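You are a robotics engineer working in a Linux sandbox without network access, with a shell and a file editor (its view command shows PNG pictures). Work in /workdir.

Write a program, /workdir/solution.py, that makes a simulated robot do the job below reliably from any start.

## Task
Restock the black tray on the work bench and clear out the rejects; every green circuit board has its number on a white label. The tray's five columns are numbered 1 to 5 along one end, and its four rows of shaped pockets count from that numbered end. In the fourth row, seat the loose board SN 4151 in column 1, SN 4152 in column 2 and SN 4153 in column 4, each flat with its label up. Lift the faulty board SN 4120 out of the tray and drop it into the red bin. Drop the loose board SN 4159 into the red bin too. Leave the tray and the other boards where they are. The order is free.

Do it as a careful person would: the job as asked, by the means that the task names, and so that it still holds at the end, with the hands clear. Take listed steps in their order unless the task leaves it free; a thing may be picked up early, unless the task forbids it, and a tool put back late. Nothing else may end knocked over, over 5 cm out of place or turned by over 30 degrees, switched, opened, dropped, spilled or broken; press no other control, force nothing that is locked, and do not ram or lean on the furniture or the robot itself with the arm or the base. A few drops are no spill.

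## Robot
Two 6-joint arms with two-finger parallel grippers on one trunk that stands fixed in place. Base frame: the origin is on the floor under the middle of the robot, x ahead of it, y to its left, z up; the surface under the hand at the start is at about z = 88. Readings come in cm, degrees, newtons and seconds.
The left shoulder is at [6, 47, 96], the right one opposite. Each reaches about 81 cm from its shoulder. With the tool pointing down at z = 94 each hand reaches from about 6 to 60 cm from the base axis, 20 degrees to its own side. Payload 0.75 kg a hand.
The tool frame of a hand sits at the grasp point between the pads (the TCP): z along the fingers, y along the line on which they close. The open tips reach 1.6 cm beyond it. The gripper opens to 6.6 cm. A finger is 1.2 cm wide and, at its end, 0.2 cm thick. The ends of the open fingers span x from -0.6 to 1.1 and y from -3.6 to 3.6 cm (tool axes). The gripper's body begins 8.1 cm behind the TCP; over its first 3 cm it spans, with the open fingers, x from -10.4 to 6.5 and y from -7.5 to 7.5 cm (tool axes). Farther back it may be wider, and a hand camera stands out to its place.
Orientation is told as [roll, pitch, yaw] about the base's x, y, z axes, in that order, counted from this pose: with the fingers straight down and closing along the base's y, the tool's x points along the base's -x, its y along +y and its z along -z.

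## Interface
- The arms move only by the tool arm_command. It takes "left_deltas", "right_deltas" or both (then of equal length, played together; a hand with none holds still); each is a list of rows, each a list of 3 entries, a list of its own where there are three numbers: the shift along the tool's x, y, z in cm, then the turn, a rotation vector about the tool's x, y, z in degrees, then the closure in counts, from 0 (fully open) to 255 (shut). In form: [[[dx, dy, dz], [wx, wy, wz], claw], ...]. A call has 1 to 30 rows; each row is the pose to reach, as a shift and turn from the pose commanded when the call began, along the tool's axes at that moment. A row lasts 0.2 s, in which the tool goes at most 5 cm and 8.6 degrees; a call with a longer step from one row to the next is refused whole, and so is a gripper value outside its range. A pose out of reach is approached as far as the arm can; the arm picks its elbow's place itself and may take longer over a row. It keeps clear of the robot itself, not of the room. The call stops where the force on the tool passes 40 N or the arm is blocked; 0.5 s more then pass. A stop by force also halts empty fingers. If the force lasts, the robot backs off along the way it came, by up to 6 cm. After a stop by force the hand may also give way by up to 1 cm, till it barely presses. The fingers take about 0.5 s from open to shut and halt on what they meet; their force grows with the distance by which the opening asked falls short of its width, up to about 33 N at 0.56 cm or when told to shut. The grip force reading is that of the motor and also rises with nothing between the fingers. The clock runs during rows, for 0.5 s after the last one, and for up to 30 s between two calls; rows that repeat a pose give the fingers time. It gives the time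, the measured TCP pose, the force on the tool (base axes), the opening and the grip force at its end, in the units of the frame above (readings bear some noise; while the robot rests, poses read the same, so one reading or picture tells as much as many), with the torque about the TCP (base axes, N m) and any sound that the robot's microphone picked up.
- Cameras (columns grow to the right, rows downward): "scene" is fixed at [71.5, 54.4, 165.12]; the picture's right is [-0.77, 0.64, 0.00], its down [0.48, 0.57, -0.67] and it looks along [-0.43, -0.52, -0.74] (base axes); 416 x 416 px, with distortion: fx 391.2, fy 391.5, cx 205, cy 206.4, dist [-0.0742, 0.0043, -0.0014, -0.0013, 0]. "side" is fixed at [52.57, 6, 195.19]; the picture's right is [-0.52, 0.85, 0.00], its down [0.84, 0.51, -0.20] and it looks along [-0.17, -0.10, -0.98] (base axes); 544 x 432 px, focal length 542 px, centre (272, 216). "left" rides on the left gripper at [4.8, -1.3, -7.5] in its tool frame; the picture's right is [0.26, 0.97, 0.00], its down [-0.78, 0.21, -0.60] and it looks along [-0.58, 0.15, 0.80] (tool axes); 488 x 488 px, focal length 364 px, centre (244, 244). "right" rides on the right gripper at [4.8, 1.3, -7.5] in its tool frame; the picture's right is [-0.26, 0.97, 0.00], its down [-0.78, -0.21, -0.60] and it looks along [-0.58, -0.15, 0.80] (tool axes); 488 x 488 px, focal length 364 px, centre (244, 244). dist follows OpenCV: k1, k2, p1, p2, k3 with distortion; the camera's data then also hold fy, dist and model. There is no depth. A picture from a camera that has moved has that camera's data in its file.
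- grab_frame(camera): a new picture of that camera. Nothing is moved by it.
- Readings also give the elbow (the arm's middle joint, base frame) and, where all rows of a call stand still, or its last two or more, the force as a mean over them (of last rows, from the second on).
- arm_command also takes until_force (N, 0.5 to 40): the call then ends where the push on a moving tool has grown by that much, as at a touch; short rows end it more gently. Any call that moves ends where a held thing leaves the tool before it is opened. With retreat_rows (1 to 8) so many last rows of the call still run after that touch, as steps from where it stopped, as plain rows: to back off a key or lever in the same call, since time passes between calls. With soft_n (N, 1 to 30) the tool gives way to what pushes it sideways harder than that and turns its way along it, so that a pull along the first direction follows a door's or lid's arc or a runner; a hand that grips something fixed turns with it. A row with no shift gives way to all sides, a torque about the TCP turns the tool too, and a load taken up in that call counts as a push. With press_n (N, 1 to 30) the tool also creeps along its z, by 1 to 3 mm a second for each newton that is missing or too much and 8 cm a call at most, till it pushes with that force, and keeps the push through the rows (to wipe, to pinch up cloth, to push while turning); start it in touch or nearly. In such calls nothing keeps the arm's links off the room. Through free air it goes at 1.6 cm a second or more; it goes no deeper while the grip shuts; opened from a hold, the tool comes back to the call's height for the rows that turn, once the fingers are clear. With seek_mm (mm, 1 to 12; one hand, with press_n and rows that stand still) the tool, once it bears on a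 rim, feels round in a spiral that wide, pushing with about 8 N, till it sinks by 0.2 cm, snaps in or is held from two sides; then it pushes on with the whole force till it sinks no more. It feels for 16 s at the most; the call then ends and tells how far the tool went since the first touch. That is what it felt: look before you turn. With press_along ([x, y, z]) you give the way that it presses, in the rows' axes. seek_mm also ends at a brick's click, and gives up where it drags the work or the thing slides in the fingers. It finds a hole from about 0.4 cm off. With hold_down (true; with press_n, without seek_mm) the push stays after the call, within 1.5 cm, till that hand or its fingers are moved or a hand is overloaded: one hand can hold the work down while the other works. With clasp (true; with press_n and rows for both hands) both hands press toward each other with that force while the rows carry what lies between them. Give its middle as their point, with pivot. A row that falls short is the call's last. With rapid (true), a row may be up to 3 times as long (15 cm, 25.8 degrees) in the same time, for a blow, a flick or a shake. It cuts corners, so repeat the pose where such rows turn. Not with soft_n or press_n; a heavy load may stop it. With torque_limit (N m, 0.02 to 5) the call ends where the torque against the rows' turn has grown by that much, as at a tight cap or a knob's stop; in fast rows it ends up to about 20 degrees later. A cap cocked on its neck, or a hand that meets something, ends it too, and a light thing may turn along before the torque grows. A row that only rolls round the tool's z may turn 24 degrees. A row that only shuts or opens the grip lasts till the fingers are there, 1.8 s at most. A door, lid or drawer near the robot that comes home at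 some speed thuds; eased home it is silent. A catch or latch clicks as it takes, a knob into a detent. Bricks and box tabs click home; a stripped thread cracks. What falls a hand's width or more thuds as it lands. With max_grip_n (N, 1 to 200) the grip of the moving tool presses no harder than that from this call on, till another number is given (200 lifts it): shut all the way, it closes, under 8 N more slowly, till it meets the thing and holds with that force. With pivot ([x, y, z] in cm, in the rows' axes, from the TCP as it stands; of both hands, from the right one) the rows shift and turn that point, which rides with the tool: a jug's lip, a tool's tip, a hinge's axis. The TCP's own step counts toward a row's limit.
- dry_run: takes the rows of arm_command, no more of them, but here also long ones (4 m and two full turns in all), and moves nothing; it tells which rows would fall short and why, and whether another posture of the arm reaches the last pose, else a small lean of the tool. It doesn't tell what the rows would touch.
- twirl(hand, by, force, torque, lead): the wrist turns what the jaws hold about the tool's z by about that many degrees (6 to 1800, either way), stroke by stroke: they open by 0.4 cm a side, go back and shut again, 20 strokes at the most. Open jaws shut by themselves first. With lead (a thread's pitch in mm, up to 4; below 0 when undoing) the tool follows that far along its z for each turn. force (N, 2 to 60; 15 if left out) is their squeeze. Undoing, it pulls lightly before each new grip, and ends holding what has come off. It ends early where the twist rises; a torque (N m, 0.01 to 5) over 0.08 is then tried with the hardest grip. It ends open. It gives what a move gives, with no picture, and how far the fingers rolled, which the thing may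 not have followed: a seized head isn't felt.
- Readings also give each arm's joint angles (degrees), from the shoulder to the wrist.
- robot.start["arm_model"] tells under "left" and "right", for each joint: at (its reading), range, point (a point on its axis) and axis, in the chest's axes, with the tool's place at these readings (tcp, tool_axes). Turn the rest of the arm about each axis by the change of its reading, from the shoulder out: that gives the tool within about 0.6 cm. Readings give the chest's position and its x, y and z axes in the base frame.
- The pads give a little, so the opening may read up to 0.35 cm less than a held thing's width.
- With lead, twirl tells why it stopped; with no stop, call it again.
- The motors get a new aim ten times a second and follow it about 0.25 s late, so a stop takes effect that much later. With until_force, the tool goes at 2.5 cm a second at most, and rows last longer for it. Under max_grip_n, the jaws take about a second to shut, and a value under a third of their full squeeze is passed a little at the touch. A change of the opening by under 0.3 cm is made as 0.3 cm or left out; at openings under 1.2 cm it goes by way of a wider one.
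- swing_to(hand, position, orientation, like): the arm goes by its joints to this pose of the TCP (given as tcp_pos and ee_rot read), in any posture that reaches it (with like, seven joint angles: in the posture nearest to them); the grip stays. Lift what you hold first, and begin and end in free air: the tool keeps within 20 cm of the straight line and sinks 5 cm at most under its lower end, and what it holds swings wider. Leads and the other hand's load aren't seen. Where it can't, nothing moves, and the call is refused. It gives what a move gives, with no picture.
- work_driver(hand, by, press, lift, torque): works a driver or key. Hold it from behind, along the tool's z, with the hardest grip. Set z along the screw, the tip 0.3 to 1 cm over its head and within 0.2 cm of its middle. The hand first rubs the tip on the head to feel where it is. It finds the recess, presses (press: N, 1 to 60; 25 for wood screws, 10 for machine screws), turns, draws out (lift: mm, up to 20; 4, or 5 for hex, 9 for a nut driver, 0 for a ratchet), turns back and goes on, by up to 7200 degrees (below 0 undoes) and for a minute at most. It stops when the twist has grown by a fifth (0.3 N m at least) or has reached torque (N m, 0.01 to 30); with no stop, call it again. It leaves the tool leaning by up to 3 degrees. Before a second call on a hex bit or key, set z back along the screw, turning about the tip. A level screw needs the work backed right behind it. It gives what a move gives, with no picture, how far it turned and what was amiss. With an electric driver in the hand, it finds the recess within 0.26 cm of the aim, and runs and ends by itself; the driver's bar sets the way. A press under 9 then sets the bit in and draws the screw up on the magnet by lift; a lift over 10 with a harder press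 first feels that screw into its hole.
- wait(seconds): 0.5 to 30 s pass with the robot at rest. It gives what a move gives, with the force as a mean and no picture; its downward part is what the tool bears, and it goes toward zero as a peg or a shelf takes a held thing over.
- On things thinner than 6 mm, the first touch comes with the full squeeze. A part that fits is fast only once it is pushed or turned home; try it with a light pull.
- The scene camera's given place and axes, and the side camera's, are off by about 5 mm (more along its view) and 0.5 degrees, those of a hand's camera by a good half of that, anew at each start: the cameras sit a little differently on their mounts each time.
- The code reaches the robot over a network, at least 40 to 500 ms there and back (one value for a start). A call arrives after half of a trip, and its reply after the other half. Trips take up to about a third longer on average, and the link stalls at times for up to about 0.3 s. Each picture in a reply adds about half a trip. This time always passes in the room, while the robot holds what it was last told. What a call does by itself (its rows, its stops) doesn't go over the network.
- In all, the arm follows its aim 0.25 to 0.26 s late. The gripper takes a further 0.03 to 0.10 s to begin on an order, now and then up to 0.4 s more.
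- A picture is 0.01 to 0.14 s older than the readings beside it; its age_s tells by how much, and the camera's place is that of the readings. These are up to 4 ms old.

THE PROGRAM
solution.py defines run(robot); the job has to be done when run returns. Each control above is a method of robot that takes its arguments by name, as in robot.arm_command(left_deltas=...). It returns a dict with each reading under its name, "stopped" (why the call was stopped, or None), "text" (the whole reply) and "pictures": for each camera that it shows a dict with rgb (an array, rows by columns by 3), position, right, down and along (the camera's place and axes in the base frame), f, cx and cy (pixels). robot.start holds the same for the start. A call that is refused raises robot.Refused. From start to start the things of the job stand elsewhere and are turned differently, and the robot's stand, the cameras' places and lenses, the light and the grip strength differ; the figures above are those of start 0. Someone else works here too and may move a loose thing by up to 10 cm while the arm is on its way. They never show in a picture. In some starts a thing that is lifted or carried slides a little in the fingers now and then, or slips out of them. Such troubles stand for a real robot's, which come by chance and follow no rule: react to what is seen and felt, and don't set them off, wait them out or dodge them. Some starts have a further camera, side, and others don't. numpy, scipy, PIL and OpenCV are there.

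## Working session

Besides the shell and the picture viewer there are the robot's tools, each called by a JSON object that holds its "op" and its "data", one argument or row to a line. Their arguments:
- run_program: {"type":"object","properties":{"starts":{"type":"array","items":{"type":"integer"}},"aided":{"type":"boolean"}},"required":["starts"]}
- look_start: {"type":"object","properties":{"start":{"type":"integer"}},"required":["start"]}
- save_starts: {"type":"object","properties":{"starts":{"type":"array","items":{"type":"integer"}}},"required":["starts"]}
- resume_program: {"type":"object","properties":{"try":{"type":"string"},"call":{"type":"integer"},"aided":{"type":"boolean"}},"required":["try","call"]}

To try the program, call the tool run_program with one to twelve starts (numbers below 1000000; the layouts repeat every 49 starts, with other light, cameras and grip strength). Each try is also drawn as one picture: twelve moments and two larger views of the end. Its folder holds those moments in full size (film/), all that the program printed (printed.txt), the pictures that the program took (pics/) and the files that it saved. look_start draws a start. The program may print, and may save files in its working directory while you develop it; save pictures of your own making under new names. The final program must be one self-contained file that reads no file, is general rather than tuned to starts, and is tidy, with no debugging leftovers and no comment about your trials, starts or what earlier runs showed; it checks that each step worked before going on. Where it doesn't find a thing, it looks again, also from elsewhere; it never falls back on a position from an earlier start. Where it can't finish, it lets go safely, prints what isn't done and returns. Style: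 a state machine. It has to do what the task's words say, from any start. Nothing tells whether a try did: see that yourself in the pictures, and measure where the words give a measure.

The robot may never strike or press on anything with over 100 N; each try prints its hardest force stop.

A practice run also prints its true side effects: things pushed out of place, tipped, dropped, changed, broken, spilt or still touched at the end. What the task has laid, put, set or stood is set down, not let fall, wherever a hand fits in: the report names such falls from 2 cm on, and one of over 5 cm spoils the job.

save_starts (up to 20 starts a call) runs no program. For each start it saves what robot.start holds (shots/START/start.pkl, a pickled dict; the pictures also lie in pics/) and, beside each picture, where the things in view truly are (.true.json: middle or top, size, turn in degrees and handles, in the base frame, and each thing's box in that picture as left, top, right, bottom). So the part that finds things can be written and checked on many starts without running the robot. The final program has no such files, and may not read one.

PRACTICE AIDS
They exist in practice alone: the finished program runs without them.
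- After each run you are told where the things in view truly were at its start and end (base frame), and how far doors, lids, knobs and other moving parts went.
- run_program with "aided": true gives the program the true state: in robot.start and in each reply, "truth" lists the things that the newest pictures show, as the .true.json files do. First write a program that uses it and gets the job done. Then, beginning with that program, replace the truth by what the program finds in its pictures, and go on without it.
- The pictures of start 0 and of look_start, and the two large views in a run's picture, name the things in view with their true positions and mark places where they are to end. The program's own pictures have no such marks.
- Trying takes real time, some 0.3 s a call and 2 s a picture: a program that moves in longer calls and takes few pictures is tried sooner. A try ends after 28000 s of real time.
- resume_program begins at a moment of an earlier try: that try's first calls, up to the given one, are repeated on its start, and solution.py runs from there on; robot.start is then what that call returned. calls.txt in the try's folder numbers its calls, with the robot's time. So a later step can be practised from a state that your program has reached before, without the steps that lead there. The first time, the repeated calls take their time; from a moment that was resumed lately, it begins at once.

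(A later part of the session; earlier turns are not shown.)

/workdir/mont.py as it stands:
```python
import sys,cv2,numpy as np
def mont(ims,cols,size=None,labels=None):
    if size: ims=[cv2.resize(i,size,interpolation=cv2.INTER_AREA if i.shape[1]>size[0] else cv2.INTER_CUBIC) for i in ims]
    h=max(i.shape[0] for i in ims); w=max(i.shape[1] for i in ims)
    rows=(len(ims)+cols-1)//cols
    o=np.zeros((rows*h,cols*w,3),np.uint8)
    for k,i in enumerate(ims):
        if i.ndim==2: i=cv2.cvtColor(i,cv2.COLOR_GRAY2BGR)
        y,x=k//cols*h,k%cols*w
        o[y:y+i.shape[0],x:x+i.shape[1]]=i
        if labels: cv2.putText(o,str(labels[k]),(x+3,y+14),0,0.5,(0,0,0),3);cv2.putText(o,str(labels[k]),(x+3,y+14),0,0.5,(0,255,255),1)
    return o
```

View /workdir/v/end28.png

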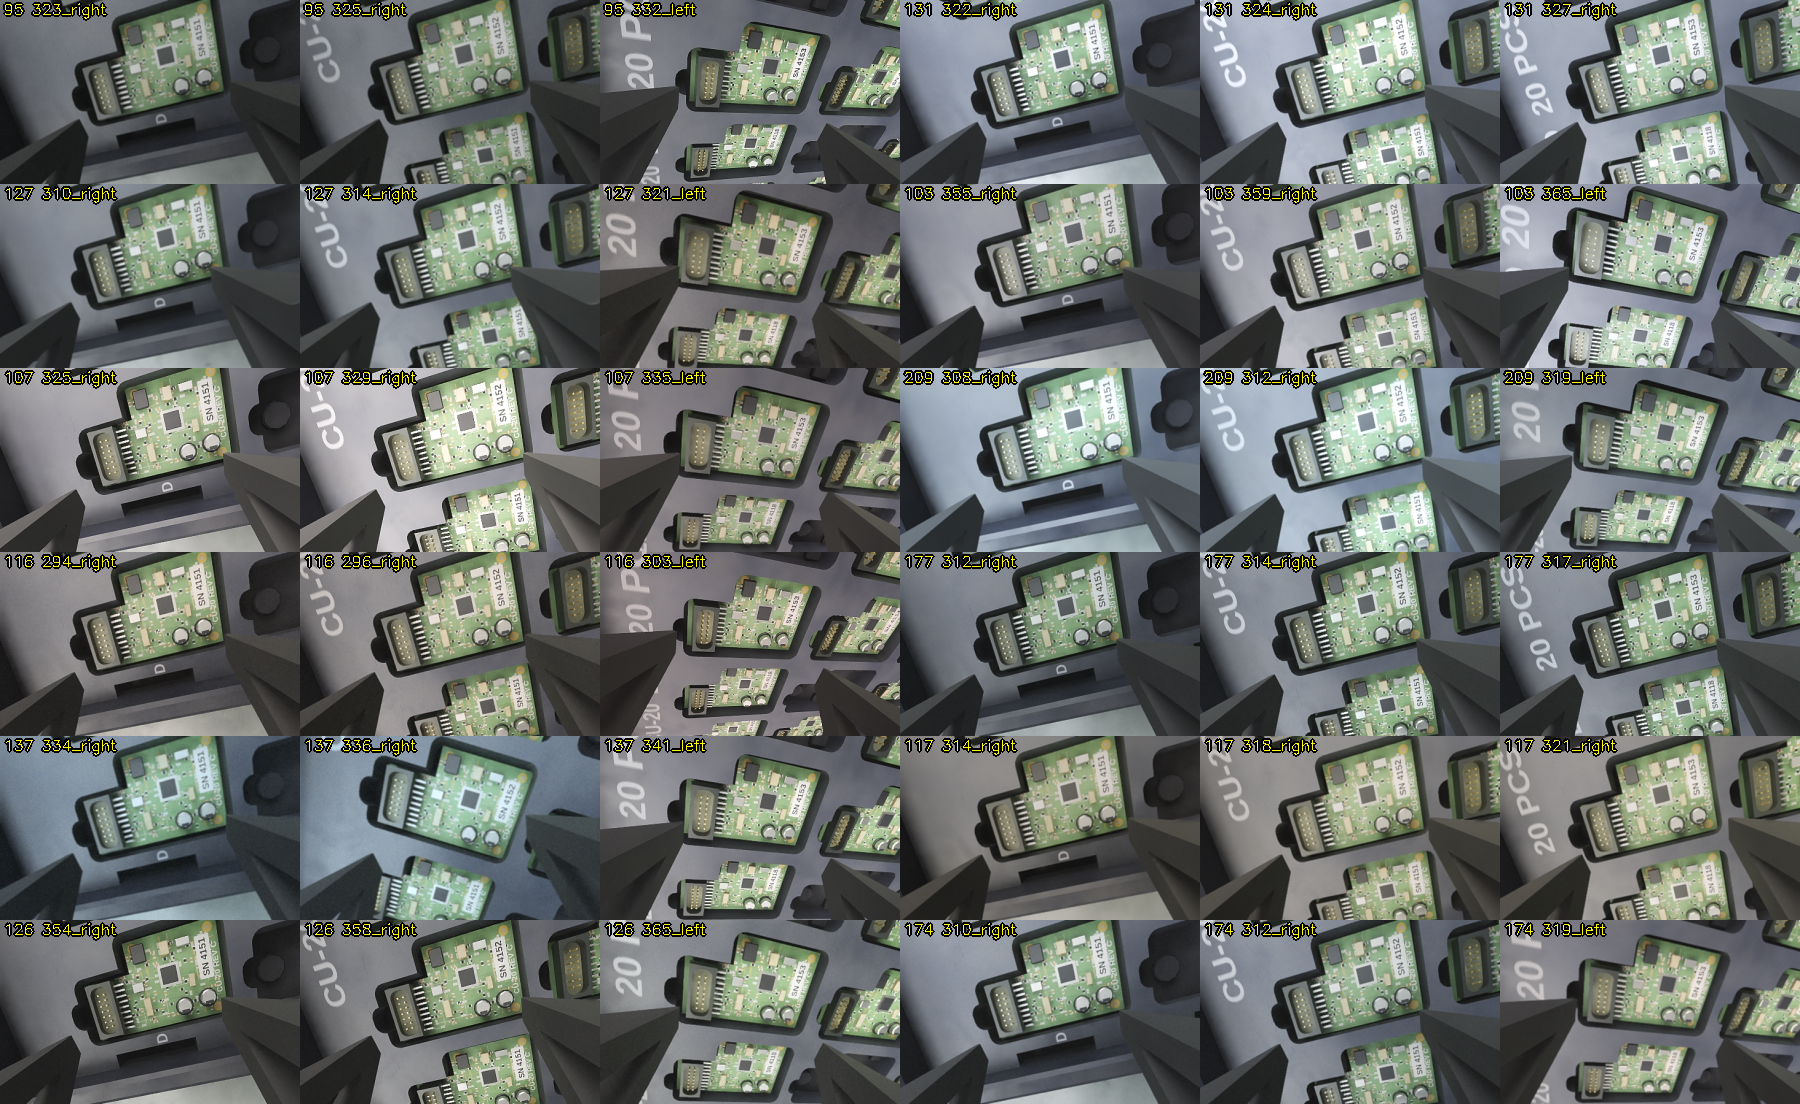

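```bash
cd /workdir && python3 - <<'E'
import glob,cv2,json,os,numpy as np
from mont import mont
L=[(103,'171_right'),(103,'175_right'),(103,'186_right'),(103,'240_right'),(103,'244_right'),(103,'310_right'),(126,'116_left'),(126,'119_left'),(126,'127_left'),(126,'313_left'),(126,'317_left'),(126,'337_left')]
ims=[cv2.imread(f'runs/028_start{s}/pics/{n}.png') for s,n in L]
cv2.imwrite('v/set28.png',mont(ims,6,(320,320),[f'{s} {n}' for s,n in L]))
E
```

```text
(no output)
```

View /workdir/v/set28.png

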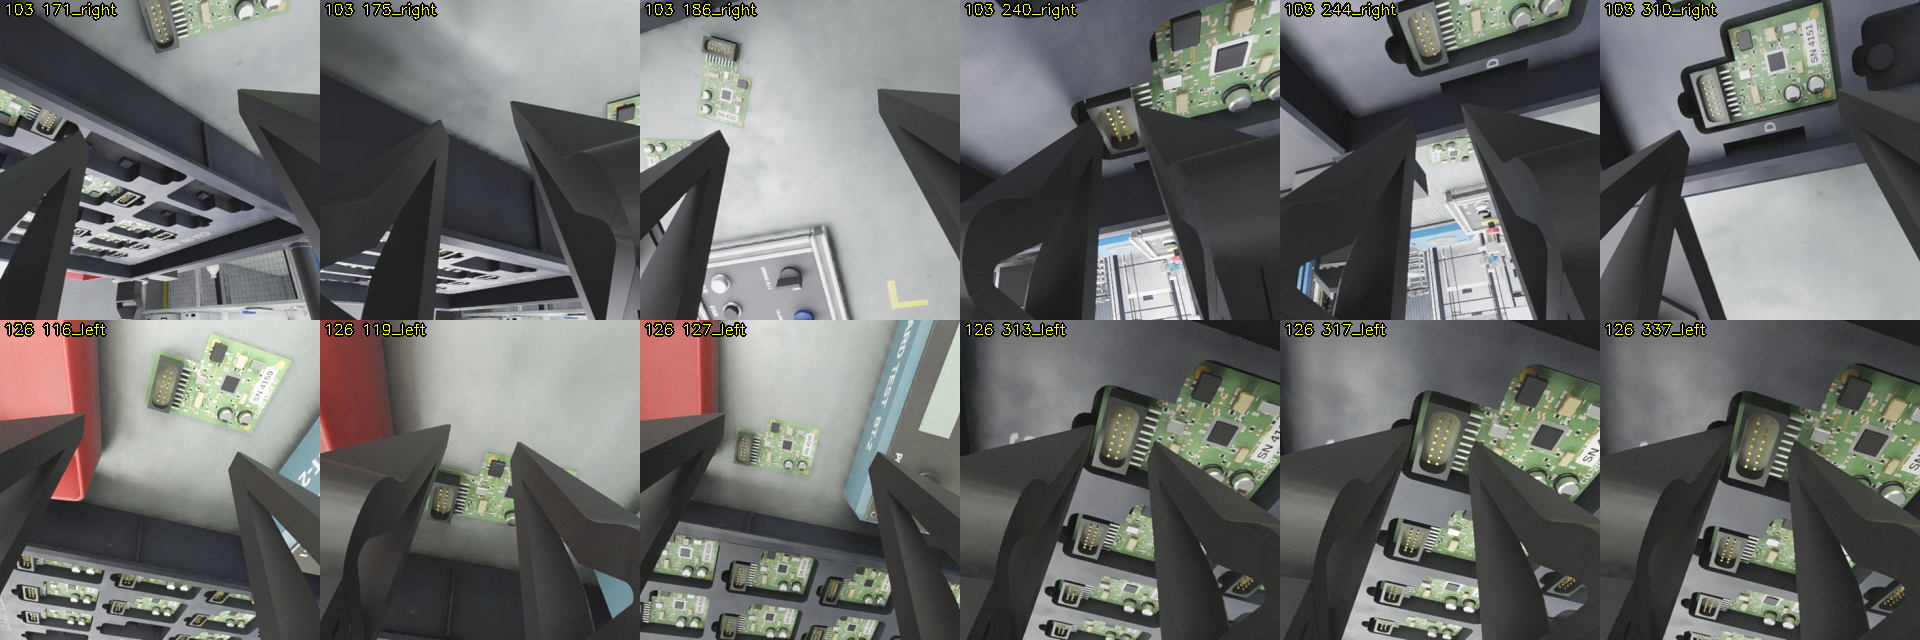

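```bash
cd /workdir && cmp solution.py final_027.py && cmp solution.py runs/028_start174/solution.py && echo "solution.py is the file that ran"; grep -nE "open\(|pickle|imwrite|imread|truth|np\.load|debug|TODO|start [0-9]+" solution.py | grep -v "^[0-9]*:    '" ; sed -n 1,25p solution.py; cat runs/028_start*/printed.txt | sort | uniq -c | cut -c1-130
```

```text
solution.py is the file that ran
"""Restocks the tray with three circuit boards and drops two rejects into the red bin.

The hand cameras find everything. The tray's pockets also serve to calibrate the arms' joints. Boards are held by their
connector, and each one is steered into its pocket with pictures that show the board and the pocket's rim together.
A board that slips is looked for and taken anew; it is drawn clear of walls or turned label up first if it needs that.
"""
import base64
import itertools
import math
from collections import namedtuple

import cv2
import numpy as np
from scipy.optimize import least_squares, minimize
from scipy.spatial.transform import Rotation

BIN = 'bin'
# Each board's number, whether it begins in the tray, and where it belongs: a pocket (row, column) or the bin.
ORDERS = [(4151, False, (4, 1)), (4152, False, (4, 2)), (4153, False, (4, 4)), (4159, False, BIN), (4120, True, BIN)]
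BENCH = 88.0


class Setback(Exception):
    """A step didn't work."""

      1 Setback in carry_to_pocket: the right arm was stopped: stopped in row 14 (right hand): the held thing left the tool; the c
      1 Setback in drop: the left arm was stopped: stopped in row 8 (left hand): the held thing left the tool; the commanded pose 
      1 Setback in lift: the left arm was stopped: stopped in row 7 (left hand): the held thing left the tool; the commanded pose 
      1 Setback in release: the board is not seen to be seated
      1 Setback in take: a finger has met something
      2 Setback in take: the board is out of sight
     12 The job is done.
```

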